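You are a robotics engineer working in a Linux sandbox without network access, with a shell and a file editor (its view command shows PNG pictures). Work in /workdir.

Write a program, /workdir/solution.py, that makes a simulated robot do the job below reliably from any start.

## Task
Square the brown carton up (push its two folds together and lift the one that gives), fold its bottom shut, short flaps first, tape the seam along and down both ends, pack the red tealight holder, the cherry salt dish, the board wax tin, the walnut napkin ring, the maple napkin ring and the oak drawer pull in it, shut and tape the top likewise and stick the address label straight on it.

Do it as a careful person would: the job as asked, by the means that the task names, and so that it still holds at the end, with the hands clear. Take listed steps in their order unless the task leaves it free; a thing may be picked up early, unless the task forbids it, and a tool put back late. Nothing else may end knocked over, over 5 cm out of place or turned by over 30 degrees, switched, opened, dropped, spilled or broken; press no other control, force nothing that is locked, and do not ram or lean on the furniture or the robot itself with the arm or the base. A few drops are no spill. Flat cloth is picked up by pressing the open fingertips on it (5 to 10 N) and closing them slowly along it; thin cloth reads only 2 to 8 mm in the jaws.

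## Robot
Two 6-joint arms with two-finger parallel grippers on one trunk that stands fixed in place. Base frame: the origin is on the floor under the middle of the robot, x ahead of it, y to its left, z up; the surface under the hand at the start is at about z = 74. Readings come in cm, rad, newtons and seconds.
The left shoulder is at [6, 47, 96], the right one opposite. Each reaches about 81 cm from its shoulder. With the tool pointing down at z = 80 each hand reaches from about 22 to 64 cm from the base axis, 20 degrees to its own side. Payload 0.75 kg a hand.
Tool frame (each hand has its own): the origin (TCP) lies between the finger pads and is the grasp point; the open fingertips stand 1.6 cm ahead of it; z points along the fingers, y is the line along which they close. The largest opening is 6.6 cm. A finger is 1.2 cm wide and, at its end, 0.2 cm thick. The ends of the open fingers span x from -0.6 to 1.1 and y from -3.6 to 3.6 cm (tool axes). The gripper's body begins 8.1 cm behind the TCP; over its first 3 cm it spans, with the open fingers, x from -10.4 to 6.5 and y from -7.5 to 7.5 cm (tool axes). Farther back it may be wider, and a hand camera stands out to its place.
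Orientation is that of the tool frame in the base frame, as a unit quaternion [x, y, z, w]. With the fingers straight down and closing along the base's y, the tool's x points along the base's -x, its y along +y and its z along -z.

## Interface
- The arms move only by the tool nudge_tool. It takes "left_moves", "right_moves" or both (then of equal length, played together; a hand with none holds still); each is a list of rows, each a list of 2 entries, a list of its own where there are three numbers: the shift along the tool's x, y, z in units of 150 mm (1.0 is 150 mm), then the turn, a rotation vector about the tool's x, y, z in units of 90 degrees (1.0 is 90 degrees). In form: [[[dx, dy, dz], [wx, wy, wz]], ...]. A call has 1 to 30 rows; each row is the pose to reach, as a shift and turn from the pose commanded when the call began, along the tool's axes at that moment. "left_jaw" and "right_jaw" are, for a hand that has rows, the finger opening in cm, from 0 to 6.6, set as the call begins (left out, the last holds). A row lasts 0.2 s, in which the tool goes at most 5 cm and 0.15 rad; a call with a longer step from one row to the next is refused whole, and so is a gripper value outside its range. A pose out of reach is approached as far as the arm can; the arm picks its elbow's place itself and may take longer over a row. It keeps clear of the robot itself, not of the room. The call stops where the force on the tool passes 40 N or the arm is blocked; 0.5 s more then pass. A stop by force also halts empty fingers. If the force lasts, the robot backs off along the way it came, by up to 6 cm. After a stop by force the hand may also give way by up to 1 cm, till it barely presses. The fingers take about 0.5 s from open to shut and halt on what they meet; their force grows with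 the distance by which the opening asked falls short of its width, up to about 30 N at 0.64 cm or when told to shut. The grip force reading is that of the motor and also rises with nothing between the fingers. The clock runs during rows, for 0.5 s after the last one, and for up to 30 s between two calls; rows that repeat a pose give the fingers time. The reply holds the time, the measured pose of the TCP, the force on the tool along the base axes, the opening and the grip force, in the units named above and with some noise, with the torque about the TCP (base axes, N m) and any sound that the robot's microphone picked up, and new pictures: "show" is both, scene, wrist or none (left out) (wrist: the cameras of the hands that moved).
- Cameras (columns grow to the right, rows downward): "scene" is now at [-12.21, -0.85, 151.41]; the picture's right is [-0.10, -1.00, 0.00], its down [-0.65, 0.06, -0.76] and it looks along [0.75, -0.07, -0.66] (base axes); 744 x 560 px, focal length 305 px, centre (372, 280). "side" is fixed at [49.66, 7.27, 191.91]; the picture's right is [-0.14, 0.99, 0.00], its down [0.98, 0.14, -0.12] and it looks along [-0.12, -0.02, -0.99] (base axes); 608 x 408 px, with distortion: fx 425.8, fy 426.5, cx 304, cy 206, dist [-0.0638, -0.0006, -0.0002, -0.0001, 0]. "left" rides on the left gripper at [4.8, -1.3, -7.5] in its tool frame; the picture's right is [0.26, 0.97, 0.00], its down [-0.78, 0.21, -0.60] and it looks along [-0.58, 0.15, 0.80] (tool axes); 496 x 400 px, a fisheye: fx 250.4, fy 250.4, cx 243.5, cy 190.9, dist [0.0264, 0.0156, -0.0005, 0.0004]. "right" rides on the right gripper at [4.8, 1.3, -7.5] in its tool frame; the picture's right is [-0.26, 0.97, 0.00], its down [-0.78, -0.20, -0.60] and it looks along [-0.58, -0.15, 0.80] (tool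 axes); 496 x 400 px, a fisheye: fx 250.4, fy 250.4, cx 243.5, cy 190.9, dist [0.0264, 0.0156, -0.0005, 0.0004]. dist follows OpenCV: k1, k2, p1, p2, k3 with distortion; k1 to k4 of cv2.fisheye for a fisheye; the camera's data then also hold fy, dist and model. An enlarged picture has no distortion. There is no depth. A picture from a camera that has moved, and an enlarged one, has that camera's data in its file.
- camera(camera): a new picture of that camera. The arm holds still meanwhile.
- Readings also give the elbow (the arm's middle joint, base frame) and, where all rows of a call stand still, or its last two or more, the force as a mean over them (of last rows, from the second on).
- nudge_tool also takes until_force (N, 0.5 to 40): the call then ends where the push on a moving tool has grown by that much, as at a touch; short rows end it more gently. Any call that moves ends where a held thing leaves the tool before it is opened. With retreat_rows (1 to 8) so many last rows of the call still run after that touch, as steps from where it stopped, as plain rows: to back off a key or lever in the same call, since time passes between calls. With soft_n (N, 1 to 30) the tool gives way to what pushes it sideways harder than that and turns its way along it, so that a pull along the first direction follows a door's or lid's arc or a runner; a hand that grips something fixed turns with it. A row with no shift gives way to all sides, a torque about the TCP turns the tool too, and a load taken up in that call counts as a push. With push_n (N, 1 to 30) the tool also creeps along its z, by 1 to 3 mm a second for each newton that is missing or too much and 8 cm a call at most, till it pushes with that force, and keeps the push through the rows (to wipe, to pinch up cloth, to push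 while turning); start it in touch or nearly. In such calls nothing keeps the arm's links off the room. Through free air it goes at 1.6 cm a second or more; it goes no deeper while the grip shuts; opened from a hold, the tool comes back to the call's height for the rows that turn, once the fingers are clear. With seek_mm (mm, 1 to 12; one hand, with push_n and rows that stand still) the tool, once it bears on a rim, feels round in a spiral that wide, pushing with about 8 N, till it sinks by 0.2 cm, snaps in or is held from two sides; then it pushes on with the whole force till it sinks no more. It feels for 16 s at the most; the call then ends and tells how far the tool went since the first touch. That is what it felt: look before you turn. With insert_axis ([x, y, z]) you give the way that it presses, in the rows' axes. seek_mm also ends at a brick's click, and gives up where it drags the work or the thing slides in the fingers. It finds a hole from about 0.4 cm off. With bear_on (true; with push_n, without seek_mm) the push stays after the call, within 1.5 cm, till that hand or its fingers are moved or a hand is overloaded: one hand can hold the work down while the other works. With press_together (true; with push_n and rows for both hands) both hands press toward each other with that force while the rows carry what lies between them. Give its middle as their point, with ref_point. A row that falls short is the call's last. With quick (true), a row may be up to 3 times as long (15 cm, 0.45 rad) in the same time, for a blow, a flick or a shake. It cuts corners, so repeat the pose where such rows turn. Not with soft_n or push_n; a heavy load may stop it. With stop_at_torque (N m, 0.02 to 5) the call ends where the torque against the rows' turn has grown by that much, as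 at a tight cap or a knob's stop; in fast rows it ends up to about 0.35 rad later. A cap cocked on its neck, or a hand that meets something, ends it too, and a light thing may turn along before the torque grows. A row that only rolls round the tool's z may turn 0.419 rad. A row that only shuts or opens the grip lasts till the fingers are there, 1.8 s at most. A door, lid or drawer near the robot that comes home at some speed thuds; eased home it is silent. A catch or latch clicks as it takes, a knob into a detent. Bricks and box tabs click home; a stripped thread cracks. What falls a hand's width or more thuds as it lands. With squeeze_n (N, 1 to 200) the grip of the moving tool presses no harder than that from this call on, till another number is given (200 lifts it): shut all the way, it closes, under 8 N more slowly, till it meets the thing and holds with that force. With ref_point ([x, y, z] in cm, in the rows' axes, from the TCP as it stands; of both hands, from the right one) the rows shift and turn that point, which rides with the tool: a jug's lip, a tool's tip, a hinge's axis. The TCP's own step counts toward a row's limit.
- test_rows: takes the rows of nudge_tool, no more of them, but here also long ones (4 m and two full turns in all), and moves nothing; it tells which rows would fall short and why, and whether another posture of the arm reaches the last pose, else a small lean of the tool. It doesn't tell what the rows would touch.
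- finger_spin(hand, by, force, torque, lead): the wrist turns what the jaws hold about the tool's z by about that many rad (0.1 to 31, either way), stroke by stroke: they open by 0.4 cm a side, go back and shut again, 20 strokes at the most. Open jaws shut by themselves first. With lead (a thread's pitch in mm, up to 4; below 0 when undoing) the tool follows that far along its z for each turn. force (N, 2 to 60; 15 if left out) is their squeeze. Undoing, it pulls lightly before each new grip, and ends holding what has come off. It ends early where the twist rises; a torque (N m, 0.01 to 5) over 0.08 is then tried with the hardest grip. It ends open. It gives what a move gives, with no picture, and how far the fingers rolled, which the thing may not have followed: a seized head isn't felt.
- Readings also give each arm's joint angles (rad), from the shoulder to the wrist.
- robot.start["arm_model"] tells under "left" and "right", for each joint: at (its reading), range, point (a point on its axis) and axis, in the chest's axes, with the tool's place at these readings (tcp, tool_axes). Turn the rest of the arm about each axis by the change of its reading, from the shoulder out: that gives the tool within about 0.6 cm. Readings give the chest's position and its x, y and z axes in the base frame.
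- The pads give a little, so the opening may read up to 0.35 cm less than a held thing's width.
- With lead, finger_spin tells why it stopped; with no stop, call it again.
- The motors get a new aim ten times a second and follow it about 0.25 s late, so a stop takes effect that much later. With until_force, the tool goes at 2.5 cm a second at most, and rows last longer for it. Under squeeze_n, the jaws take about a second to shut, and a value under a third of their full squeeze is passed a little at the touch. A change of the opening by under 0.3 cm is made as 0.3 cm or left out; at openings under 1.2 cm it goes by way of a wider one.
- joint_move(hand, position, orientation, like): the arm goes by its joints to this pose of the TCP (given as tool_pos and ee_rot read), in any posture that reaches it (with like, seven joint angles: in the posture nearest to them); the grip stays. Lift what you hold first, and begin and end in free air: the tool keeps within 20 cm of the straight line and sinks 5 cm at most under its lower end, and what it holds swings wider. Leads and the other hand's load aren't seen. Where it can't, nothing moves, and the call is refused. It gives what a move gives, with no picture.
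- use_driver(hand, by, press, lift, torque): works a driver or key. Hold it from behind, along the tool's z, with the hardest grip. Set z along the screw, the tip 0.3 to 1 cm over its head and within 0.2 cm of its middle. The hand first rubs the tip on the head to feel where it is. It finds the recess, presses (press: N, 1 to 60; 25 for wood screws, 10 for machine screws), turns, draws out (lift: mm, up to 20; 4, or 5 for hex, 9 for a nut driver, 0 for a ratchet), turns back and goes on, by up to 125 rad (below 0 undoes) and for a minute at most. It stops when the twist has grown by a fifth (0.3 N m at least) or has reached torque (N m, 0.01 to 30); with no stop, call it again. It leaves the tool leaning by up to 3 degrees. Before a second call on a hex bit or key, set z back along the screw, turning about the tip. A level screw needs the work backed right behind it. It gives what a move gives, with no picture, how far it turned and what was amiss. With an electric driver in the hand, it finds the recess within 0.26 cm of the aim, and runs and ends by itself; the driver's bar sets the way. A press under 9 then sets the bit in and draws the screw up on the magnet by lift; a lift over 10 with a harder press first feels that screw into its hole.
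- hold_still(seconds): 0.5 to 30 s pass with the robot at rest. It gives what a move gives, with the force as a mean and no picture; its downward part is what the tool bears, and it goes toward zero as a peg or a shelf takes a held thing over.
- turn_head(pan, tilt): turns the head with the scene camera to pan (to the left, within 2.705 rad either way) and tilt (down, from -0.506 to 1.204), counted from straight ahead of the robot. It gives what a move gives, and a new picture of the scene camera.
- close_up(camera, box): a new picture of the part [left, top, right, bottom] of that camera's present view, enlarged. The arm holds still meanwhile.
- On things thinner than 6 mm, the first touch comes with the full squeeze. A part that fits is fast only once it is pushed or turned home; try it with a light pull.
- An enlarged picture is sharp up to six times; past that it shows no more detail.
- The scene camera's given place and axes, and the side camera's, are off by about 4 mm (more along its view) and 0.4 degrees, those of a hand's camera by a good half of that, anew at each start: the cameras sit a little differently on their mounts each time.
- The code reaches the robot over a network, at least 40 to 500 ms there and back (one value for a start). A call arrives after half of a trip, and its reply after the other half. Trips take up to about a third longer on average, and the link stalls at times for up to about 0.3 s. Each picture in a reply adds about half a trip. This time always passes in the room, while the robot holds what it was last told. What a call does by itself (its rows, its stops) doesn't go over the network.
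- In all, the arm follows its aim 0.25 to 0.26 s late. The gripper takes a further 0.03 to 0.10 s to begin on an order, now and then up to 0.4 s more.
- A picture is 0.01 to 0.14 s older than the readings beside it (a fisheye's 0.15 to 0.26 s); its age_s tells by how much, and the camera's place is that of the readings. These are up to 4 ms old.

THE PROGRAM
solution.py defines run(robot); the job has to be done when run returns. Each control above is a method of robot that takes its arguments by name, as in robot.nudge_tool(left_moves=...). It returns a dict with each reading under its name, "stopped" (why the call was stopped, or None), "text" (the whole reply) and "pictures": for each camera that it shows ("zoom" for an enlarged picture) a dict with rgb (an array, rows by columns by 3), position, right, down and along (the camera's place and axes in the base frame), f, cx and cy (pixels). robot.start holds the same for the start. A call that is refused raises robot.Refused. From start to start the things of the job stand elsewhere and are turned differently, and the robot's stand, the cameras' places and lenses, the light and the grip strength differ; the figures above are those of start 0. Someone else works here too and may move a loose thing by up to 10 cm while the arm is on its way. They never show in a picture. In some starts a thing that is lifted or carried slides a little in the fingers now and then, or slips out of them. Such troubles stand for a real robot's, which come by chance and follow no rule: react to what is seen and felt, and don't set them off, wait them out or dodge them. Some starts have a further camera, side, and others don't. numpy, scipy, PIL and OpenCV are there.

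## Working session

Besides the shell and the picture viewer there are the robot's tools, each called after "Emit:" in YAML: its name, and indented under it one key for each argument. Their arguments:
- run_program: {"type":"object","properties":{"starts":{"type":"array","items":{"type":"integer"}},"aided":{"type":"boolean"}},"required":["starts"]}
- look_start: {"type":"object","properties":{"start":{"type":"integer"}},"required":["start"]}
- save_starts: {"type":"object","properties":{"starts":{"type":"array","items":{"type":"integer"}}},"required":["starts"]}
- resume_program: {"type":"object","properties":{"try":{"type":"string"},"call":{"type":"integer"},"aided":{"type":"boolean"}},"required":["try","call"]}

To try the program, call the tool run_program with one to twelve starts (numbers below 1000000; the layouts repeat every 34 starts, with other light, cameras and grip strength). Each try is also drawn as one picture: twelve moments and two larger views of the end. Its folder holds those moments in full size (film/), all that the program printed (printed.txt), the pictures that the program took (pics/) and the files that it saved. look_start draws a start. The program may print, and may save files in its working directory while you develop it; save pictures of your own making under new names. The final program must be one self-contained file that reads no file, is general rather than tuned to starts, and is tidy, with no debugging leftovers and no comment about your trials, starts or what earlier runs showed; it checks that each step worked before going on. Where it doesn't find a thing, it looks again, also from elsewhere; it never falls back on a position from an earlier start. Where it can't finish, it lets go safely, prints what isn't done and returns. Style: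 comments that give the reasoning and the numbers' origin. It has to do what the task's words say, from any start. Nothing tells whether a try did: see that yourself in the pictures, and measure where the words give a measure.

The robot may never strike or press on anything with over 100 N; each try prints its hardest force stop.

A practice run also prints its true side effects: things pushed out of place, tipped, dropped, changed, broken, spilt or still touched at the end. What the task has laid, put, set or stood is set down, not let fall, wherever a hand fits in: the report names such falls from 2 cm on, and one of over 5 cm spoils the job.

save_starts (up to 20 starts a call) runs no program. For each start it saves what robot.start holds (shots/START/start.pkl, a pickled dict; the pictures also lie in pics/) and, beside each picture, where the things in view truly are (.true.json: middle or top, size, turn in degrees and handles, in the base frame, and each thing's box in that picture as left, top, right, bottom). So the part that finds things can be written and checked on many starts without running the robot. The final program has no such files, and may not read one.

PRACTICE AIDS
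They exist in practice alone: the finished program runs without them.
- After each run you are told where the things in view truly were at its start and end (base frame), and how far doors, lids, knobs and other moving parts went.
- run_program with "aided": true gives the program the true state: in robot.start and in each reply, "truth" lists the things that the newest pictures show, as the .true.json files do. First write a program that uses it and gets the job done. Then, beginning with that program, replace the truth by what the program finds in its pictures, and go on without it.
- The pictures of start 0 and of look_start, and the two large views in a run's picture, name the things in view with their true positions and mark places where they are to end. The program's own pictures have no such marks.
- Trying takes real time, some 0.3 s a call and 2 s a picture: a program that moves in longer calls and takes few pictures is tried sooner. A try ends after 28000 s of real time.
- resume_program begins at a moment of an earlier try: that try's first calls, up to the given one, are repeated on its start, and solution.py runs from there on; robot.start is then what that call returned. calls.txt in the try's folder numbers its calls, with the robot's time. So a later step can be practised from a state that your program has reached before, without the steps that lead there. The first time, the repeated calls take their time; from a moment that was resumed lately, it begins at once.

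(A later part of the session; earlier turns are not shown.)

Emit:
run_program:
  starts: [3,4,12,15,17,21,22,24,29]
  aided: true

```text
start 3: the program ran to its end; ended at 819 s after 366 calls; force stops 3, the hardest at 61 N; side effects: order wax is still touched; cherry salt dish was let fall 2 cm into its place; picture: runs/079_start3/film.png
truly, at the start (base frame, cm): brown carton middle [33.4, 4.9, 74.2], turned -77.0 degrees; red tealight holder middle [37.6, 45.4, 76.9], turned -5.0 degrees; brown carton inside top [29.0, 3.9, 82.3], turned -77.0 degrees; cherry salt dish middle [44.7, 27.3, 76.7], turned -5.0 degrees; board wax tin middle [46.4, 44.6, 76.3], turned -5.0 degrees; walnut napkin ring middle [36.0, 28.1, 76.7], turned -5.0 degrees; maple napkin ring middle [45.5, 36.0, 76.7], turned -5.0 degrees; oak drawer pull middle [36.8, 36.8, 76.9], turned -5.0 degrees; address label middle [45.7, -47.4, 81.5], turned -115.0 degrees; order board middle [41.2, 36.4, 74.6], turned -5.0 degrees; brown carton front bottom flap middle [24.5, 2.8, 74.2], turned to 0.0 degrees (shut 90.0, open 0.0); brown carton left bottom flap middle [24.2, 5.8, 74.8], turned to 0.0 degrees (shut 90.0, open 0.0); brown carton left wall middle [32.7, 7.8, 74.8], turned to 2.0 degrees (shut 90.0, open 0.0); brown carton back bottom flap middle [28.1, -12.8, 75.1], turned to 0.0 degrees (shut 90.0, open 0.0); brown carton back wall middle [37.0, -10.7, 75.1], turned to 178.0 degrees (shut 90.0, open 0.0); brown carton left top flap middle [41.2, 9.8, 74.8], turned to 0.0 degrees (shut 90.0, open 0.0)
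truly, at the end (base frame, cm): brown carton middle [32.1, -8.3, 79.2], turned 151.0 degrees; red tealight holder middle [36.4, 3.9, 76.3], turned -24.0 degrees; brown carton inside top [36.1, -1.1, 74.8], turned 151.0 degrees; cherry salt dish middle [34.6, -4.5, 75.9], turned -26.0 degrees; board wax tin middle [46.5, 44.6, 76.3], turned -5.0 degrees; walnut napkin ring middle [36.1, 28.1, 76.7], turned -5.0 degrees; maple napkin ring middle [45.7, 35.9, 76.7], turned -5.0 degrees; oak drawer pull middle [36.9, 36.8, 76.9], turned -5.0 degrees; address label middle [45.7, -47.4, 81.5], turned -115.0 degrees; order board middle [41.3, 36.3, 74.6], turned -5.0 degrees; label feeder middle [48.7, -48.8, 77.7], turned -115.0 degrees; red tape gun middle [42.9, -29.4, 76.9], turned -3.0 degrees; brown carton front top flap middle [30.7, -10.9, 87.0], turned to -47.7 degrees (shut 90.0, open 0.0); brown carton back top flap middle [41.0, 8.9, 87.0], turned to -47.9 degrees (shut 90.0, open 0.0); brown carton back wall middle [39.6, 6.3, 79.2], turned to 91.9 degrees (shut 90.0, open 0.0); brown carton back bottom flap middle [37.6, 2.7, 74.2], turned to 90.2 degrees (shut 90.0, open 0.0)
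truly, parts that move: brown carton front bottom flap turns from 90 (shut) to 0 (open) degrees: 0 at the start, -2.5 to 90.3 on the way, 90 at the end; brown carton left bottom flap turns from 90 (shut) to 0 (open) degrees: 0 at the start, 0 to 150.3 on the way, 89.9 at the end; brown carton left wall turns from 90 (shut) to 0 (open) degrees: 2 at the start, 2 to 135 on the way, 88.1 at the end; brown carton back bottom flap turns from 90 (shut) to 0 (open) degrees: 0 at the start, -6.7 to 90.3 on the way, 90.2 at the end; brown carton back wall turns from 90 (shut) to 0 (open) degrees: 178 at the start, 45 to 178 on the way, 91.9 at the end; brown carton left top flap turns from 90 (shut) to 0 (open) degrees: 0 at the start, -0.1 to 1.2 on the way, 1.1 at the end; brown carton front top flap turns from 90 (shut) to 0 (open) degrees: 0 at the start, -85.6 to 1.4 on the way, -47.7 at the end; brown carton back top flap turns from 90 (shut) to 0 (open) degrees: 0 at the start, -85.7 to 0.9 on the way, -47.9 at the end

start 4: the program ran to its end; ended at 718 s after 291 calls; force stops 0; side effects: none; picture: runs/079_start4/film.png
truly, at the start (base frame, cm): red tealight holder middle [35.0, 35.7, 76.9], turned 107.0 degrees; brown carton inside top [40.0, 14.5, 82.3], turned -106.0 degrees; cherry salt dish middle [49.2, 49.1, 76.7], turned 107.0 degrees; board wax tin middle [32.5, 44.2, 76.3], turned 107.0 degrees; walnut napkin ring middle [51.7, 40.7, 76.7], turned 107.0 degrees; maple napkin ring middle [40.8, 46.6, 76.7], turned 107.0 degrees; oak drawer pull middle [43.3, 38.2, 76.9], turned 107.0 degrees; address label middle [49.7, -41.0, 81.5], turned -90.0 degrees; brown carton back bottom flap middle [31.1, 0.4, 75.1], turned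 to 0.0 degrees (shut 90.0, open 0.0); brown carton back wall middle [39.9, -2.1, 75.1], turned to 178.0 degrees (shut 90.0, open 0.0); brown carton front bottom flap middle [35.5, 15.8, 74.2], turned to 0.0 degrees (shut 90.0, open 0.0); brown carton back top flap middle [48.7, -4.6, 75.1], turned to 0.0 degrees (shut 90.0, open 0.0); brown carton left bottom flap middle [36.6, 18.6, 74.8], turned to 0.0 degrees (shut 90.0, open 0.0); brown carton left wall middle [45.1, 16.2, 74.8], turned to 2.0 degrees (shut 90.0, open 0.0); order board middle [42.1, 42.4, 74.6], turned 107.0 degrees; brown carton front top flap middle [53.0, 10.8, 74.2], turned to 0.0 degrees (shut 90.0, open 0.0)
truly, at the end (base frame, cm): brown carton middle [31.9, -6.5, 87.1], turned -29.0 degrees; red tealight holder middle [35.0, 35.7, 76.9], turned 107.0 degrees; brown carton inside top [35.8, 0.7, 91.6], turned -29.0 degrees; cherry salt dish middle [49.2, 49.1, 76.7], turned 107.0 degrees; board wax tin middle [32.5, 44.2, 76.3], turned 107.0 degrees; walnut napkin ring middle [51.7, 40.7, 76.7], turned 107.0 degrees; maple napkin ring middle [40.8, 46.6, 76.7], turned 107.0 degrees; oak drawer pull middle [43.3, 38.2, 76.9], turned 107.0 degrees; address label middle [49.7, -41.0, 81.5], turned -90.0 degrees; order board middle [42.1, 42.4, 74.6], turned 107.0 degrees; label feeder middle [53.0, -41.0, 77.7], turned -90.0 degrees; red tape gun middle [46.0, -27.4, 76.9], turned 0.0 degrees; brown carton left wall middle [26.1, 6.0, 87.1], turned to 89.1 degrees (shut 90.0, open 0.0); brown carton left bottom flap middle [29.7, 4.0, 91.8], turned to 90.0 degrees (shut 90.0, open 0.0); brown carton back wall middle [39.9, 7.8, 87.1], turned to 90.9 degrees (shut 90.0, open 0.0); brown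 carton front bottom flap middle [33.9, -2.9, 92.2], turned to 90.3 degrees (shut 90.0, open 0.0)
truly, parts that move: brown carton back bottom flap turns from 90 (shut) to 0 (open) degrees: 0 at the start, -4.9 to 90.3 on the way, 90.3 at the end; brown carton back wall turns from 90 (shut) to 0 (open) degrees: 178 at the start, 45 to 178 on the way, 90.9 at the end; brown carton front bottom flap turns from 90 (shut) to 0 (open) degrees: 0 at the start, -2 to 90.3 on the way, 90.3 at the end; brown carton back top flap turns from 90 (shut) to 0 (open) degrees: 0 at the start, -0.1 to 1.1 on the way, 1.1 at the end; brown carton left bottom flap turns from 90 (shut) to 0 (open) degrees: 0 at the start, 0 to 151.2 on the way, 90 at the end; brown carton left wall turns from 90 (shut) to 0 (open) degrees: 2 at the start, 2 to 135 on the way, 89.1 at the end; brown carton front top flap turns from 90 (shut) to 0 (open) degrees: 0 at the start, 0 to 1.4 on the way, 1.4 at the end; brown carton left top flap turns from 90 (shut) to 0 (open) degrees: 0 at the start, 0 to 0 on the way, 0 at the end

start 12: the program ran to its end; ended at 557 s after 224 calls; force stops 0; side effects: carton back bottom is still touched; carton front bottom is still touched; picture: runs/079_start12/film.png
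truly, at the start (base frame, cm): brown carton middle [47.0, -4.0, 74.2], turned -90.0 degrees; red tealight holder middle [63.2, 30.4, 76.9], turned -114.0 degrees; brown carton inside top [42.5, -4.0, 82.3], turned -90.0 degrees; cherry salt dish middle [43.8, 29.4, 76.7], turned -114.0 degrees; board wax tin middle [59.7, 22.4, 76.3], turned -114.0 degrees; walnut napkin ring middle [47.3, 37.4, 76.7], turned -114.0 degrees; maple napkin ring middle [51.7, 25.9, 76.7], turned -114.0 degrees; oak drawer pull middle [55.3, 33.9, 76.9], turned -114.0 degrees; address label middle [54.7, -56.0, 81.5], turned -90.0 degrees; brown carton left bottom flap middle [38.3, -1.0, 74.8], turned to 0.0 degrees (shut 90.0, open 0.0); brown carton front bottom flap middle [37.9, -4.0, 74.2], turned to 0.0 degrees (shut 90.0, open 0.0); brown carton back bottom flap middle [37.9, -20.0, 75.1], turned to 0.0 degrees (shut 90.0, open 0.0); brown carton left wall middle [47.0, -1.0, 74.8], turned to 2.0 degrees (shut 90.0, open 0.0); order board middle [53.5, 29.9, 74.6], turned -114.0 degrees; brown carton back wall middle [47.0, -20.0, 75.1], turned to 178.0 degrees (shut 90.0, open 0.0); brown carton left top flap middle [55.7, -1.0, 74.8], turned to 0.0 degrees (shut 90.0, open 0.0)
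truly, at the end (base frame, cm): brown carton middle [31.5, -6.3, 87.1], turned -30.0 degrees; red tealight holder middle [63.2, 30.4, 76.9], turned -114.0 degrees; cherry salt dish middle [43.8, 29.4, 76.7], turned -114.0 degrees; board wax tin middle [59.7, 22.4, 76.3], turned -114.0 degrees; walnut napkin ring middle [47.3, 37.4, 76.7], turned -114.0 degrees; maple napkin ring middle [51.7, 25.9, 76.7], turned -114.0 degrees; oak drawer pull middle [55.3, 33.9, 76.9], turned -114.0 degrees; address label middle [54.7, -56.0, 81.5], turned -90.0 degrees; brown carton left bottom flap middle [29.6, 4.3, 91.8], turned to 90.0 degrees (shut 90.0, open 0.0); brown carton back bottom flap middle [37.9, 4.3, 92.2], turned to 90.0 degrees (shut 90.0, open 0.0); brown carton front bottom flap middle [33.6, -2.7, 92.2], turned to 90.3 degrees (shut 90.0, open 0.0); brown carton left wall middle [26.1, 6.4, 87.1], turned to 89.1 degrees (shut 90.0, open 0.0); brown carton back wall middle [40.0, 7.8, 87.1], turned to 90.9 degrees (shut 90.0, open 0.0); brown carton right bottom flap middle [41.9, -2.8, 91.8], turned to 90.0 degrees (shut 90.0, open 0.0); brown carton left top flap middle [26.1, 6.4, 78.4], turned to 0.0 degrees (shut 90.0, open 0.0); brown carton back top flap middle [40.0, 7.7, 78.0], turned to 0.4 degrees (shut 90.0, open 0.0)
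truly, parts that move: brown carton left bottom flap turns from 90 (shut) to 0 (open) degrees: 0 at the start, 0 to 152.1 on the way, 90 at the end; brown carton front bottom flap turns from 90 (shut) to 0 (open) degrees: 0 at the start, 0 to 90.3 on the way, 90.3 at the end; brown carton back bottom flap turns from 90 (shut) to 0 (open) degrees: 0 at the start, -5.7 to 90.3 on the way, 90 at the end; brown carton left wall turns from 90 (shut) to 0 (open) degrees: 2 at the start, 2 to 135 on the way, 89.1 at the end; brown carton back wall turns from 90 (shut) to 0 (open) degrees: 178 at the start, 45 to 178 on the way, 90.9 at the end; brown carton left top flap turns from 90 (shut) to 0 (open) degrees: 0 at the start, 0 to 0 on the way, 0 at the end; brown carton front top flap turns from 90 (shut) to 0 (open) degrees: 0 at the start, 0 to 2 on the way, 1.7 at the end; brown carton back top flap turns from 90 (shut) to 0 (open) degrees: 0 at the start, 0 to 0.4 on the way, 0.4 at the end

start 15: the program ran to its end; ended at 886 s after 390 calls; force stops 0; side effects: none; picture: runs/079_start15/film.png
truly, at the start (base frame, cm): brown carton middle [40.7, -3.5, 74.2], turned -71.0 degrees; red tealight holder middle [40.6, 21.8, 76.9], turned 92.0 degrees; brown carton inside top [36.5, -5.0, 82.3], turned -71.0 degrees; cherry salt dish middle [57.6, 31.2, 76.7], turned 92.0 degrees; board wax tin middle [40.2, 30.5, 76.3], turned 92.0 degrees; walnut napkin ring middle [58.0, 22.5, 76.7], turned 92.0 degrees; maple napkin ring middle [48.9, 30.9, 76.7], turned 92.0 degrees; oak drawer pull middle [49.3, 22.1, 76.9], turned 92.0 degrees; address label middle [50.1, -60.8, 81.5], turned -73.0 degrees; brown carton left bottom flap middle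 [31.4, -3.6, 74.8], turned to 0.0 degrees (shut 90.0, open 0.0); brown carton front bottom flap middle [32.1, -6.5, 74.2], turned to 0.0 degrees (shut 90.0, open 0.0); order board middle [49.1, 26.5, 74.6], turned 92.0 degrees; brown carton left wall middle [39.7, -0.7, 74.8], turned to 2.0 degrees (shut 90.0, open 0.0); brown carton back bottom flap middle [37.3, -21.6, 75.1], turned to 0.0 degrees (shut 90.0, open 0.0); brown carton left top flap middle [48.0, 2.2, 74.8], turned to 0.0 degrees (shut 90.0, open 0.0); brown carton front top flap middle [49.3, -0.5, 74.2], turned to 0.0 degrees (shut 90.0, open 0.0)
truly, at the end (base frame, cm): brown carton middle [32.2, -7.7, 79.2], turned 150.0 degrees; red tealight holder middle [38.5, 3.6, 76.1], turned -120.0 degrees; brown carton inside top [36.3, -0.6, 74.8], turned 150.0 degrees; cherry salt dish middle [34.6, -3.9, 75.9], turned -38.0 degrees; board wax tin middle [43.1, 28.7, 77.9], turned -17.0 degrees; walnut napkin ring middle [58.1, 19.6, 76.7], turned 114.0 degrees; maple napkin ring middle [48.9, 30.5, 76.7], turned 93.0 degrees; oak drawer pull middle [48.8, 21.5, 76.9], turned 92.0 degrees; address label middle [50.1, -60.8, 81.5], turned -73.0 degrees; red tape gun middle [44.9, -38.5, 76.9], turned -13.0 degrees; brown carton front top flap middle [30.7, -10.3, 87.0], turned to -48.9 degrees (shut 90.0, open 0.0); label feeder middle [53.2, -59.8, 77.7], turned -73.0 degrees; order board middle [49.1, 26.1, 74.6], turned 93.0 degrees; brown carton back top flap middle [41.7, 9.3, 87.0], turned to -49.3 degrees (shut 90.0, open 0.0); brown carton right top flap middle [26.5, 5.1, 88.0], turned to 0.1 degrees (shut 90.0, open 0.0)
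truly, parts that move: brown carton left bottom flap turns from 90 (shut) to 0 (open) degrees: 0 at the start, 0 to 149.7 on the way, 89.9 at the end; brown carton front bottom flap turns from 90 (shut) to 0 (open) degrees: 0 at the start, -1.3 to 90.3 on the way, 90.2 at the end; brown carton left wall turns from 90 (shut) to 0 (open) degrees: 2 at the start, 2 to 135 on the way, 88.8 at the end; brown carton back bottom flap turns from 90 (shut) to 0 (open) degrees: 0 at the start, -5.4 to 90.4 on the way, 90.2 at the end; brown carton left top flap turns from 90 (shut) to 0 (open) degrees: 0 at the start, 0 to 0.4 on the way, 0.4 at the end; brown carton front top flap turns from 90 (shut) to 0 (open) degrees: 0 at the start, -87.3 to 3.5 on the way, -48.9 at the end; brown carton back wall turns from 90 (shut) to 0 (open) degrees: 178 at the start, 45 to 178 on the way, 91.2 at the end; brown carton back top flap turns from 90 (shut) to 0 (open) degrees: 0 at the start, -88 to 0 on the way, -49.3 at the end

start 17: the program ran to its end; ended at 837 s after 365 calls; force stops 3, the hardest at 54 N; side effects: order holder is still touched; picture: runs/079_start17/film.png
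truly, at the start (base frame, cm): brown carton middle [43.3, 11.4, 74.2], turned -79.0 degrees; red tealight holder middle [50.3, 50.2, 76.9], turned -37.0 degrees; brown carton inside top [38.9, 10.5, 82.3], turned -79.0 degrees; cherry salt dish middle [46.7, 31.0, 76.7], turned -37.0 degrees; board wax tin middle [57.3, 44.8, 76.3], turned -37.0 degrees; walnut napkin ring middle [39.7, 36.4, 76.7], turned -37.0 degrees; maple napkin ring middle [52.0, 37.9, 76.7], turned -37.0 degrees; oak drawer pull middle [45.0, 43.3, 76.9], turned -37.0 degrees; address label middle [42.5, -42.5, 81.5], turned -108.0 degrees; order board middle [48.5, 40.6, 74.6], turned -37.0 degrees; brown carton back bottom flap middle [37.5, -6.1, 75.1], turned to 0.0 degrees (shut 90.0, open 0.0); brown carton front bottom flap middle [34.4, 9.6, 74.2], turned to 0.0 degrees (shut 90.0, open 0.0); brown carton left bottom flap middle [34.2, 12.7, 74.8], turned to 0.0 degrees (shut 90.0, open 0.0); brown carton left wall middle [42.7, 14.4, 74.8], turned to 2.0 degrees (shut 90.0, open 0.0); brown carton left top flap middle [51.3, 16.1, 74.8], turned to 0.0 degrees (shut 90.0, open 0.0); brown carton back wall middle [46.4, -4.3, 75.1], turned to 178.0 degrees (shut 90.0, open 0.0)
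truly, at the end (base frame, cm): brown carton middle [32.1, -3.2, 79.2], turned 150.0 degrees; red tealight holder middle [51.0, 50.2, 76.9], turned -37.0 degrees; brown carton inside top [36.1, 3.9, 74.8], turned 150.0 degrees; cherry salt dish middle [46.7, 31.1, 76.7], turned -37.0 degrees; board wax tin middle [57.3, 44.9, 76.3], turned -37.0 degrees; walnut napkin ring middle [39.7, 36.4, 76.7], turned -37.0 degrees; maple napkin ring middle [52.0, 38.0, 76.7], turned -37.0 degrees; oak drawer pull middle [45.0, 43.3, 76.9], turned -37.0 degrees; address label middle [42.5, -42.5, 81.5], turned -108.0 degrees; order board middle [48.5, 40.6, 74.6], turned -37.0 degrees; label feeder middle [45.6, -43.6, 77.7], turned -108.0 degrees; brown carton back top flap middle [41.4, 13.9, 87.0], turned to -49.1 degrees (shut 90.0, open 0.0); brown carton back wall middle [39.8, 11.2, 79.2], turned to 91.5 degrees (shut 90.0, open 0.0); red tape gun middle [44.0, -20.5, 76.9], turned -9.0 degrees; brown carton front top flap middle [30.6, -5.8, 87.1], turned to -47.2 degrees (shut 90.0, open 0.0)
truly, parts that move: brown carton back bottom flap turns from 90 (shut) to 0 (open) degrees: 0 at the start, -5.9 to 90.3 on the way, 90.2 at the end; brown carton front bottom flap turns from 90 (shut) to 0 (open) degrees: 0 at the start, -2 to 90.3 on the way, 90.2 at the end; brown carton left bottom flap turns from 90 (shut) to 0 (open) degrees: 0 at the start, 0 to 152.3 on the way, 90 at the end; brown carton left wall turns from 90 (shut) to 0 (open) degrees: 2 at the start, 2 to 135 on the way, 88.5 at the end; brown carton left top flap turns from 90 (shut) to 0 (open) degrees: 0 at the start, 0 to 1.7 on the way, 1.2 at the end; brown carton back wall turns from 90 (shut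) to 0 (open) degrees: 178 at the start, 45 to 178 on the way, 91.5 at the end; brown carton front top flap turns from 90 (shut) to 0 (open) degrees: 0 at the start, -85.1 to 1.4 on the way, -47.2 at the end; brown carton right bottom flap turns from 90 (shut) to 0 (open) degrees: -0 at the start, -0 to 152 on the way, 90 at the end

start 21: the program ran to its end; ended at 819 s after 374 calls; force stops 0; side effects: cherry salt dish was let fall 2 cm into its place; picture: runs/079_start21/film.png
truly, at the start (base frame, cm): brown carton middle [38.0, -4.9, 74.2], turned -64.0 degrees; red tealight holder middle [66.1, 24.7, 76.9], turned -108.0 degrees; brown carton inside top [34.0, -6.9, 82.3], turned -64.0 degrees; cherry salt dish middle [46.9, 21.7, 76.7], turned -108.0 degrees; board wax tin middle [63.4, 16.3, 76.3], turned -108.0 degrees; walnut napkin ring middle [49.6, 30.1, 76.7], turned -108.0 degrees; maple napkin ring middle [55.1, 19.0, 76.7], turned -108.0 degrees; oak drawer pull middle [57.9, 27.4, 76.9], turned -108.0 degrees; address label middle [43.0, -56.5, 81.5], turned -94.0 degrees; brown carton left bottom flap middle [28.8, -6.1, 74.8], turned to 0.0 degrees (shut 90.0, open 0.0); brown carton front bottom flap middle [29.8, -9.0, 74.2], turned to 0.0 degrees (shut 90.0, open 0.0); brown carton left wall middle [36.6, -2.2, 74.8], turned to 2.0 degrees (shut 90.0, open 0.0); order board middle [56.5, 23.2, 74.6], turned -108.0 degrees; brown carton back bottom flap middle [36.9, -23.3, 75.1], turned to 0.0 degrees (shut 90.0, open 0.0); brown carton back wall middle [45.0, -19.3, 75.1], turned to 178.0 degrees (shut 90.0, open 0.0); brown carton left top flap middle [44.5, 1.6, 74.8], turned to 0.0 degrees (shut 90.0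, open 0.0)
truly, at the end (base frame, cm): brown carton middle [32.1, -8.0, 79.2], turned 151.0 degrees; red tealight holder middle [35.0, 3.9, 76.4], turned -114.0 degrees; brown carton inside top [36.0, -0.9, 74.8], turned 151.0 degrees; cherry salt dish middle [34.5, -4.0, 75.9], turned -145.0 degrees; board wax tin middle [65.2, 15.5, 76.3], turned -110.0 degrees; walnut napkin ring middle [49.6, 30.0, 76.7], turned -108.0 degrees; maple napkin ring middle [55.2, 19.0, 76.7], turned -108.0 degrees; oak drawer pull middle [57.9, 27.3, 76.9], turned -108.0 degrees; address label middle [43.0, -56.5, 81.5], turned -94.0 degrees; order board middle [56.5, 23.1, 74.6], turned -108.0 degrees; brown carton back top flap middle [41.1, 9.2, 87.0], turned to -48.7 degrees (shut 90.0, open 0.0); brown carton back wall middle [39.6, 6.5, 79.2], turned to 91.6 degrees (shut 90.0, open 0.0); brown carton left top flap middle [45.6, -6.1, 88.0], turned to 0.3 degrees (shut 90.0, open 0.0); brown carton left wall middle [45.6, -6.2, 79.2], turned to 88.4 degrees (shut 90.0, open 0.0); brown carton back bottom flap middle [37.6, 2.9, 74.2], turned to 90.1 degrees (shut 90.0, open 0.0); brown carton left bottom flap middle [42.0, -4.3, 74.6], turned to 89.9 degrees (shut 90.0, open 0.0)
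truly, parts that move: brown carton left bottom flap turns from 90 (shut) to 0 (open) degrees: 0 at the start, 0 to 152.5 on the way, 89.9 at the end; brown carton front bottom flap turns from 90 (shut) to 0 (open) degrees: 0 at the start, -1.9 to 90.3 on the way, 90.2 at the end; brown carton left wall turns from 90 (shut) to 0 (open) degrees: 2 at the start, 2 to 135 on the way, 88.4 at the end; brown carton back bottom flap turns from 90 (shut) to 0 (open) degrees: 0 at the start, -6 to 90.3 on the way, 90.1 at the end; brown carton back wall turns from 90 (shut) to 0 (open) degrees: 178 at the start, 45 to 178 on the way, 91.6 at the end; brown carton left top flap turns from 90 (shut) to 0 (open) degrees: 0 at the start, 0 to 0.3 on the way, 0.3 at the end; brown carton front top flap turns from 90 (shut) to 0 (open) degrees: 0 at the start, -86.2 to 1.4 on the way, -48.1 at the end; brown carton back top flap turns from 90 (shut) to 0 (open) degrees: 0 at the start, -87.7 to 0.9 on the way, -48.7 at the end

start 22: the program ran to its end; ended at 517 s after 216 calls; force stops 0; side effects: carton back bottom is still touched; carton front bottom is still touched; picture: runs/079_start22/film.png
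truly, at the start (base frame, cm): brown carton middle [47.3, 7.7, 74.2], turned -91.0 degrees; red tealight holder middle [63.8, 46.1, 76.9], turned -79.0 degrees; brown carton inside top [42.8, 7.8, 82.3], turned -91.0 degrees; cherry salt dish middle [48.4, 34.2, 76.7], turned -79.0 degrees; board wax tin middle [65.5, 37.5, 76.3], turned -79.0 degrees; walnut napkin ring middle [46.7, 42.9, 76.7], turned -79.0 degrees; maple napkin ring middle [56.9, 35.8, 76.7], turned -79.0 degrees; oak drawer pull middle [55.3, 44.5, 76.9], turned -79.0 degrees; address label middle [66.2, -49.6, 81.5], turned -79.0 degrees; brown carton back bottom flap middle [37.9, -8.1, 75.1], turned to 0.0 degrees (shut 90.0, open 0.0); brown carton back wall middle [47.1, -8.3, 75.1], turned to 178.0 degrees (shut 90.0, open 0.0); brown carton front bottom flap middle [38.1, 7.8, 74.2], turned to 0.0 degrees (shut 90.0, open 0.0); brown carton left bottom flap middle [38.6, 10.9, 74.8], turned to 0.0 degrees (shut 90.0, open 0.0); brown carton left wall middle [47.3, 10.7, 74.8], turned to 2.0 degrees (shut 90.0, open 0.0); brown carton back top flap middle [56.2, -8.4, 75.1], turned to 0.0 degrees (shut 90.0, open 0.0); order board middle [56.1, 40.2, 74.6], turned -79.0 degrees
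truly, at the end (base frame, cm): brown carton middle [35.7, -6.6, 87.1], turned -23.0 degrees; red tealight holder middle [63.8, 46.1, 76.9], turned -79.0 degrees; brown carton inside top [38.9, 1.0, 91.6], turned -23.0 degrees; cherry salt dish middle [48.4, 34.2, 76.7], turned -79.0 degrees; board wax tin middle [65.5, 37.5, 76.3], turned -79.0 degrees; walnut napkin ring middle [46.7, 42.9, 76.7], turned -79.0 degrees; maple napkin ring middle [56.9, 35.8, 76.7], turned -79.0 degrees; oak drawer pull middle [55.3, 44.5, 76.9], turned -79.0 degrees; address label middle [66.2, -49.6, 81.5], turned -79.0 degrees; brown carton left bottom flap middle [32.6, 3.5, 91.8], turned to 90.0 degrees (shut 90.0, open 0.0); brown carton front bottom flap middle [37.3, -2.8, 92.2], turned to 90.3 degrees (shut 90.0, open 0.0); brown carton back bottom flap middle [41.1, 4.5, 92.2], turned to 89.9 degrees (shut 90.0, open 0.0); brown carton left wall middle [28.9, 5.3, 87.1], turned to 87.8 degrees (shut 90.0, open 0.0); brown carton back wall middle [42.7, 8.2, 87.1], turned to 92.2 degrees (shut 90.0, open 0.0); brown carton left top flap middle [28.9, 5.3, 78.4], turned to 0.0 degrees (shut 90.0, open 0.0); brown carton front top flap middle [35.7, -6.5, 78.0], turned to 0.6 degrees (shut 90.0, open 0.0)
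truly, parts that move: brown carton back bottom flap turns from 90 (shut) to 0 (open) degrees: 0 at the start, -5.9 to 90.4 on the way, 89.9 at the end; brown carton back wall turns from 90 (shut) to 0 (open) degrees: 178 at the start, 45 to 178 on the way, 92.2 at the end; brown carton front bottom flap turns from 90 (shut) to 0 (open) degrees: 0 at the start, -4.6 to 90.4 on the way, 90.3 at the end; brown carton left bottom flap turns from 90 (shut) to 0 (open) degrees: 0 at the start, 0 to 151.2 on the way, 90 at the end; brown carton left wall turns from 90 (shut) to 0 (open) degrees: 2 at the start, 2 to 135 on the way, 87.8 at the end; brown carton back top flap turns from 90 (shut) to 0 (open) degrees: 0 at the start, 0 to 0.1 on the way, 0.1 at the end; brown carton left top flap turns from 90 (shut) to 0 (open) degrees: 0 at the start, 0 to 0 on the way, 0 at the end; brown carton front top flap turns from 90 (shut) to 0 (open) degrees: 0 at the start, 0 to 0.6 on the way, 0.6 at the end

start 24: the program ran to its end; ended at 600 s after 255 calls; force stops 3, the hardest at 48 N; side effects: order dish is still touched; picture: runs/079_start24/film.png
truly, at the start (base frame, cm): brown carton middle [36.1, 13.1, 74.2], turned -107.0 degrees; red tealight holder middle [36.4, 35.4, 76.9], turned 138.0 degrees; brown carton inside top [31.8, 14.4, 82.3], turned -107.0 degrees; cherry salt dish middle [41.5, 54.2, 76.7], turned 138.0 degrees; board wax tin middle [29.8, 41.3, 76.3], turned 138.0 degrees; walnut napkin ring middle [48.0, 48.3, 76.7], turned 138.0 degrees; maple napkin ring middle [35.7, 47.7, 76.7], turned 138.0 degrees; oak drawer pull middle [42.2, 41.8, 76.9], turned 138.0 degrees; address label middle [41.5, -43.4, 81.5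], turned -79.0 degrees; brown carton back wall middle [31.3, -2.2, 75.1], turned to 178.0 degrees (shut 90.0, open 0.0); brown carton back bottom flap middle [22.6, 0.5, 75.1], turned to 0.0 degrees (shut 90.0, open 0.0); brown carton back top flap middle [40.0, -4.9, 75.1], turned to 0.0 degrees (shut 90.0, open 0.0); brown carton front bottom flap middle [27.3, 15.8, 74.2], turned to 0.0 degrees (shut 90.0, open 0.0); brown carton left wall middle [36.9, 16.0, 74.8], turned to 2.0 degrees (shut 90.0, open 0.0); brown carton left bottom flap middle [28.6, 18.6, 74.8], turned to 0.0 degrees (shut 90.0, open 0.0); brown carton front top flap middle [44.8, 10.4, 74.2], turned to 0.0 degrees (shut 90.0, open 0.0)
truly, at the end (base frame, cm): brown carton middle [32.7, -4.7, 79.2], turned 150.0 degrees; red tealight holder middle [36.6, 6.2, 76.3], turned 60.0 degrees; brown carton inside top [36.7, 2.4, 74.8], turned 150.0 degrees; cherry salt dish middle [39.5, 52.6, 76.7], turned 145.0 degrees; board wax tin middle [29.9, 41.2, 76.3], turned 138.0 degrees; walnut napkin ring middle [48.1, 48.3, 76.7], turned 138.0 degrees; maple napkin ring middle [35.7, 47.7, 76.7], turned 138.0 degrees; oak drawer pull middle [42.2, 41.8, 76.9], turned 138.0 degrees; address label middle [41.5, -43.4, 81.5], turned -79.0 degrees; order board middle [39.0, 44.8, 74.6], turned 138.0 degrees; label feeder middle [44.7, -42.8, 77.7], turned -79.0 degrees; red tape gun middle [43.4, -21.8, 76.9], turned -6.0 degrees; brown carton front top flap middle [31.2, -7.3, 87.0], turned to -48.4 degrees (shut 90.0, open 0.0); brown carton back top flap middle [42.0, 12.3, 87.0], turned to -48.8 degrees (shut 90.0, open 0.0); brown carton back wall middle [40.5, 9.7, 79.2], turned to 91.1 degrees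 (shut 90.0, open 0.0)
truly, parts that move: brown carton back wall turns from 90 (shut) to 0 (open) degrees: 178 at the start, 45 to 178 on the way, 91.1 at the end; brown carton back bottom flap turns from 90 (shut) to 0 (open) degrees: 0 at the start, -5.6 to 90.3 on the way, 90.2 at the end; brown carton back top flap turns from 90 (shut) to 0 (open) degrees: 0 at the start, -87 to 0.9 on the way, -48.8 at the end; brown carton front bottom flap turns from 90 (shut) to 0 (open) degrees: 0 at the start, -2.8 to 90.3 on the way, 90.2 at the end; brown carton left wall turns from 90 (shut) to 0 (open) degrees: 2 at the start, 2 to 96 on the way, 88.9 at the end; brown carton left bottom flap turns from 90 (shut) to 0 (open) degrees: 0 at the start, 0 to 152.9 on the way, 89.9 at the end; brown carton front top flap turns from 90 (shut) to 0 (open) degrees: 0 at the start, -86.4 to 1.4 on the way, -48.4 at the end; brown carton left top flap turns from 90 (shut) to 0 (open) degrees: 0 at the start, 0 to 0.1 on the way, 0.1 at the end

start 29: the program ran to its end; ended at 1248 s after 600 calls; force stops 0; side effects: order label is still touched; picture: runs/079_start29/film.png
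truly, at the start (base frame, cm): brown carton middle [42.1, -6.0, 74.2], turned -94.0 degrees; red tealight holder middle [46.5, 29.6, 76.9], turned 4.0 degrees; brown carton inside top [37.6, -5.6, 82.3], turned -94.0 degrees; cherry salt dish middle [56.5, 12.8, 76.7], turned 4.0 degrees; board wax tin middle [55.3, 30.2, 76.3], turned 4.0 degrees; walnut napkin ring middle [47.7, 12.2, 76.7], turned 4.0 degrees; maple napkin ring middle [55.9, 21.5, 76.7], turned 4.0 degrees; oak drawer pull middle [47.1, 20.9, 76.9], turned 4.0 degrees; address label middle [54.9, -59.1, 81.5], turned -98.0 degrees; brown carton back bottom flap middle [31.7, -21.2, 75.1], turned to 0.0 degrees (shut 90.0, open 0.0); brown carton front bottom flap middle [33.0, -5.3, 74.2], turned to 0.0 degrees (shut 90.0, open 0.0); brown carton left bottom flap middle [33.6, -2.3, 74.8], turned to 0.0 degrees (shut 90.0, open 0.0); brown carton back wall middle [40.8, -21.9, 75.1], turned to 178.0 degrees (shut 90.0, open 0.0); brown carton left wall middle [42.3, -3.0, 74.8], turned to 2.0 degrees (shut 90.0, open 0.0); brown carton back top flap middle [50.0, -22.6, 75.1], turned to 0.0 degrees (shut 90.0, open 0.0); brown carton front top flap middle [51.2, -6.7, 74.2], turned to 0.0 degrees (shut 90.0, open 0.0)
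truly, at the end (base frame, cm): brown carton middle [29.1, -5.8, 79.2], turned 147.0 degrees; red tealight holder middle [34.0, 4.9, 76.3], turned -33.0 degrees; brown carton inside top [33.6, 1.0, 74.8], turned 147.0 degrees; cherry salt dish middle [33.4, -2.2, 76.1], turned -28.0 degrees; board wax tin middle [29.5, 8.2, 75.9], turned -76.0 degrees; walnut napkin ring middle [43.4, 0.1, 76.2], turned 66.0 degrees; maple napkin ring middle [39.1, -5.7, 76.2], turned -32.0 degrees; oak drawer pull middle [24.5, 3.4, 76.5], turned -113.0 degrees; address label middle [50.0, -58.5, 96.4], turned -97.0 degrees; label feeder middle [58.1, -59.6, 77.7], turned -98.0 degrees; red tape gun middle [43.4, -41.6, 76.9], turned -12.0 degrees; brown carton right top flap middle [27.6, 4.9, 83.9], turned to 90.0 degrees (shut 90.0, open 0.0); brown carton right wall middle [24.2, 7.1, 79.2], turned to 90.2 degrees (shut 90.0, open 0.0)
truly, parts that move: brown carton back bottom flap turns from 90 (shut) to 0 (open) degrees: 0 at the start, -5.5 to 90.4 on the way, 90 at the end; brown carton front bottom flap turns from 90 (shut) to 0 (open) degrees: 0 at the start, -2 to 90.4 on the way, 90 at the end; brown carton left bottom flap turns from 90 (shut) to 0 (open) degrees: 0 at the start, 0 to 152.1 on the way, 89.7 at the end; brown carton back wall turns from 90 (shut) to 0 (open) degrees: 178 at the start, 45 to 178 on the way, 89.8 at the end; brown carton left wall turns from 90 (shut) to 0 (open) degrees: 2 at the start, 2 to 135 on the way, 90.2 at the end; brown carton back top flap turns from 90 (shut) to 0 (open) degrees: 0 at the start, -90.1 to 90.3 on the way, 90.3 at the end; brown carton front top flap turns from 90 (shut) to 0 (open) degrees: 0 at the start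, -85.6 to 90.3 on the way, 90.3 at the end; brown carton left top flap turns from 90 (shut) to 0 (open) degrees: 0 at the start, 0 to 138.8 on the way, 90 at the end
```

```bash
cd /workdir; for d in runs/079_*; do cp $d/places.txt dev/fronts/${d##*start}; done
dev/LL 079 "RETRY|TROUBLE|Traceback|Error|stopped|  tape |gun in hand|  gun \[" 170
```

```text
#### runs/079_start3
  gun [ 39.5 -28.5   5. ] [ 6  0 -8]
  gun in hand [ 1.7  5.2  4.1 -0. ] 0.55
  tape [-8 12 -7] [ 6  5  5  5  4  4  3  3  2  2  2 -2] [9 8 8]
RETRY [189] tape is missing on the far end and the seam ['seal', 'run', 'inspect']
  gun [ 46.1 -28.4  -3.5] [0 0 0]
  gun in hand [-0.2  4.9  0.8  0.1] 0.71
  tape [12 12 -7] [6 5 5 5 4 4 3 3 2 2 2 1] [9 8 8]
  [287] stopped: stopped in row 4 (left hand): the force on the tool passed its limit at 61 N (the readings are from after the stop); the commanded pose is now the measur
RETRY [287] stopped in row 4 (left hand): the force on the tool passed its limit at 61 N (the readings are from after the stop); the commanded pose is now the measured on
  [355] stopped: stopped in row 4 (left hand): the force on the tool passed its limit at 41 N (the readings are from after the stop); the commanded pose is now the measur
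RETRY [355] stopped in row 4 (left hand): the force on the tool passed its limit at 41 N (the readings are from after the stop); the commanded pose is now the measured on
  [366] stopped: stopped in row 4 (left hand): the force on the tool passed its limit at 40 N (the readings are from after the stop); the commanded pose is now the measur
RETRY [366] stopped in row 4 (left hand): the force on the tool passed its limit at 40 N (the readings are from after the stop); the commanded pose is now the measured on
TROUBLE [366] stopped in row 4 (left hand): the force on the tool passed its limit at 40 N (the readings are from after the stop); the commanded pose is now the measured 
#### runs/079_start4
  gun [ 46.5 -26.1  -0.2] [0 0 0]
  gun in hand [-0.2  8.5  1.6  0.2] 0.64
  tape [-8 12 -7] [ 8  7  6  6  5  4  4  3  3  3  2 -3] [8 8 8]
RETRY [166] tape is missing on the far end and the seam ['seal', 'run', 'inspect']
  gun [ 47.4 -26.2   0.1] [0 0 0]
  gun in hand [-0.1  9.8  0.4  0.2] 0.62
  tape [-8 12 -7] [ 8  7  6  6  5  5  4  3  3  3  3 -2] [8 8 9]
RETRY [229] tape is missing on the far end and the seam ['seal', 'run', 'inspect']
  gun [ 48.5 -26.4   0.1] [0 0 0]
  gun in hand [-0.2 10.8  1.1  0.4] 0.63
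  tape [-8 12 -7] [ 8  6  6  6  5  5  4  4  3  3  2 -2] [9 9 9]
RETRY [291] tape is missing on the far end and the seam ['seal', 'run', 'inspect']
TROUBLE [291] tape is missing on the far end and the seam ['seal', 'run', 'inspect']
#### runs/079_start12
  gun [ 51.1 -41.2  -0.6] [  0   2 -16]
  gun in hand [ 0.2 11.8  1.6  0.4] 0.65
  [167] stopped: stopped in row 7 (right hand): the arm was blocked; the commanded pose is now the measured one
RETRY [175] stopped in row 7 (right hand): the arm was blocked; the commanded pose is now the measured one ['seal', 'run', 'lay_strip', 'roll', 'go']
  gun [ 52.5 -39.1 344. ] [0 0 0]
  [202] stopped: stopped in row 17 (right hand): the held thing left the tool; the commanded pose is now the measured one
RETRY [204] the tape gun has slipped out of the fingers ['seal', 'run', 'return_gun']
RETRY [224] there is no room to stand the tape gun up ['seal', 'run', 'lifting_place']
TROUBLE [224] there is no room to stand the tape gun up ['seal', 'run', 'lifting_place']
#### runs/079_start15
  gun [ 45.1 -38.2   3. ] [  1   0 -16]
  gun in hand [0.1 9.8 4.8 0.1] 0.52
  tape [12 12 13] [7 6 6 6 5 5 4 4 4 4 3 3] [-8 -7 -7]
RETRY [179] tape is missing on the near end ['seal', 'run', 'inspect']
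  gun [ 47.3 -38.2 347.2] [0 0 0]
  gun in hand [-0.2  9.7  0.8  0.3] 0.66
  tape [12 12 12] [7 6 6 6 5 5 4 4 4 4 3 4] [10 10 10]
RETRY [325] a hand fell short of its way ['run', 'pack', '<genexpr>', 'pick', 'jaws']
RETRY [340] a hand fell short of its way ['run', 'pack', '<genexpr>', 'pick', 'jaws']
RETRY [390] the board wax tin can't be seen ['run', 'pack', '<genexpr>', 'pick', 'spot_ware']
TROUBLE [390] the board wax tin can't be seen ['run', 'pack', '<genexpr>', 'pick']
#### runs/079_start17
  gun [ 45.4 -21.6 350.1] [0 0 0]
  gun in hand [-0.3  3.6  2.8  0.6] 0.68
  tape [-8 13 13] [ 6  6  5  5  4  4  3  3  3  2  2 -3] [ 9  9 -8]
RETRY [183] tape is missing on the far end and the seam ['seal', 'run', 'inspect']
  gun [ 46.3 -21.6 350.4] [0 0 0]
  gun in hand [-5.7 10.1  6.4  0.6] 0.45
  tape [-8 13 13] [ 6  6  5  5  4  4  4  3  3  2  2 -3] [ 9  9 -7]
RETRY [245] tape is missing on the far end and the seam ['seal', 'run', 'inspect']
  gun [ 47.1 -20.8 350.9] [0 0 0]
  gun in hand [-0.2  4.   4.5  0.7] 0.60
  tape [13 13 14] [6 6 5 5 4 4 4 4 3 3 2 3] [ 9  9 -8]
  [343] stopped: stopped in row 4 (left hand): the force on the tool passed its limit at 54 N (the readings are from after the stop); the commanded pose is now the measur
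RETRY [343] stopped in row 4 (left hand): the force on the tool passed its limit at 54 N (the readings are from after the stop); the commanded pose is now the measured on
  [354] stopped: stopped in row 4 (left hand): the force on the tool passed its limit at 48 N (the readings are from after the stop); the commanded pose is now the measur
RETRY [354] stopped in row 4 (left hand): the force on the tool passed its limit at 48 N (the readings are from after the stop); the commanded pose is now the measured on
  [365] stopped: stopped in row 4 (left hand): the force on the tool passed its limit at 46 N (the readings are from after the stop); the commanded pose is now the measur
RETRY [365] stopped in row 4 (left hand): the force on the tool passed its limit at 46 N (the readings are from after the stop); the commanded pose is now the measured on
TROUBLE [365] stopped in row 4 (left hand): the force on the tool passed its limit at 46 N (the readings are from after the stop); the commanded pose is now the measured 
#### runs/079_start21
  gun [ 45.5 -37.2   2. ] [  0   0 -16]
  gun in hand [-0.6  4.3  0.2  0. ] 0.72
  tape [-8 12 -7] [ 7  6  6  5  5  4  4  4  3  3  3 -2] [8 8 8]
RETRY [179] tape is missing on the far end and the seam ['seal', 'run', 'inspect']
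  gun [ 46.5 -37.1 346.8] [0 0 0]
  gun in hand [-0.6  4.2  1.   0.1] 0.71
  tape [12 12 -8] [7 6 6 5 5 4 4 4 3 3 3 3] [8 8 8]
  [288] stopped: stopped in row 3 (left hand): the held thing left the tool; the commanded pose is now the measured one
RETRY [288] stopped in row 3 (left hand): the held thing left the tool; the commanded pose is now the measured one ['run', 'pack', 'go', 'move', 'move']
RETRY [329] the red tealight holder couldn't be picked up ['run', 'pack']
  [374] stopped: stopped in row 5 (left hand): the held thing left the tool; the commanded pose is now the measured one
RETRY [374] stopped in row 5 (left hand): the held thing left the tool; the commanded pose is now the measured one ['run', 'pack', 'go', 'move', 'move']
TROUBLE [374] stopped in row 5 (left hand): the held thing left the tool; the commanded pose is now the measured one ['run', 'pack', 'go', 'move']
#### runs/079_start22
  gun [ 58.8 -28.  348.1] [-2  0  0]
  gun in hand [-0.2  3.1  0.9 -0.2] 0.71
  [149] stopped: stopped in row 7 (right hand): the arm was blocked; the commanded pose is now the measured one
RETRY [156] stopped in row 7 (right hand): the arm was blocked; the commanded pose is now the measured one ['seal', 'run', 'lay_strip', 'roll', 'go']
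  gun [ 56.9 -26.8 351.1] [0 0 0]
  gun in hand [-0.2  3.   1.   0. ] 0.69
  [190] stopped: stopped in row 6 (right hand): the arm was blocked; the commanded pose is now the measured one
  [191] stopped: stopped in row 10 (right hand): the arm was blocked; the commanded pose is now the measured one
RETRY [193] stopped in row 10 (right hand): the arm was blocked; the commanded pose is now the measured one ['seal', 'run', 'return_gun', 'shift', 'move']
RETRY [216] the tape gun can't be seen ['seal', 'run', 'spot']
TROUBLE [216] the tape gun can't be seen ['seal', 'run', 'spot']
#### runs/079_start24
  gun [ 38.9 -21.8 353.1] [7 0 0]
  gun in hand [-0.4  2.8  0.8  0.2] 0.71
  tape [13 11 -7] [5 4 4 3 2 2 2 1 1 1 1 2] [8 7 7]
  [233] stopped: stopped in row 1 (left hand): the force on the tool passed its limit at 43 N (the readings are from after the stop); the commanded pose is now the measur
RETRY [233] stopped in row 1 (left hand): the force on the tool passed its limit at 43 N (the readings are from after the stop); the commanded pose is now the measured on
  [244] stopped: stopped in row 4 (left hand): the force on the tool passed its limit at 48 N (the readings are from after the stop); the commanded pose is now the measur
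RETRY [244] stopped in row 4 (left hand): the force on the tool passed its limit at 48 N (the readings are from after the stop); the commanded pose is now the measured on
  [255] stopped: stopped in row 4 (left hand): the force on the tool passed its limit at 42 N (the readings are from after the stop); the commanded pose is now the measur
RETRY [255] stopped in row 4 (left hand): the force on the tool passed its limit at 42 N (the readings are from after the stop); the commanded pose is now the measured on
TROUBLE [255] stopped in row 4 (left hand): the force on the tool passed its limit at 42 N (the readings are from after the stop); the commanded pose is now the measured 
#### runs/079_start29
  gun [ 46.9 -41.6 348.8] [ 0  2 -8]
  gun in hand [-0.1  8.8  1.2  0.3] 0.70
  tape [-8 13 -7] [ 7  6  5  5  4  4  3  3  3  3  3 -2] [11 11 11]
RETRY [181] tape is missing on the far end and the seam ['seal', 'run', 'inspect']
  gun [ 48.  -40.3 340. ] [0 0 0]
  gun in hand [-0.2  5.7  0.5  0.2] 0.69
  tape [13 12 -7] [7 6 5 5 4 4 4 3 3 3 3 3] [11 11 11]
  gun [ 48.9 -40.6 340. ] [0 0 0]
  gun in hand [-0.4  5.7  0.2  0. ] 0.63
  tape [-9 -8 11] [ 8  7  6  6  5  5  5  4  4  4  4 -3] [5 5 5]
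RETRY [507] tape is missing on the far end and the seam ['seal', 'run', 'inspect']
  gun [ 49.7 -40.8 339.8] [0 0 0]
  gun in hand [-0.5  7.   1.2  0.5] 0.63
  tape [12 11 11] [8 7 6 6 5 5 5 4 4 4 4 4] [5 4 4]
RETRY [589] joint_move was refused: it found no way there; nothing moved ['run', 'stick', 'swing', 'swing_to', 'swing_to']
RETRY [590] joint_move was refused: it found no way there; nothing moved ['regain', 'draw_back', 'anchor', 'retire', 'swing']
RETRY [591] joint_move was refused: it found no way there; nothing moved ['regain', 'draw_back', 'anchor', 'retire', 'swing']
TROUBLE [591] joint_move was refused: it found no way there; nothing moved ['regain', 'draw_back', 'anchor', 'retire']
```

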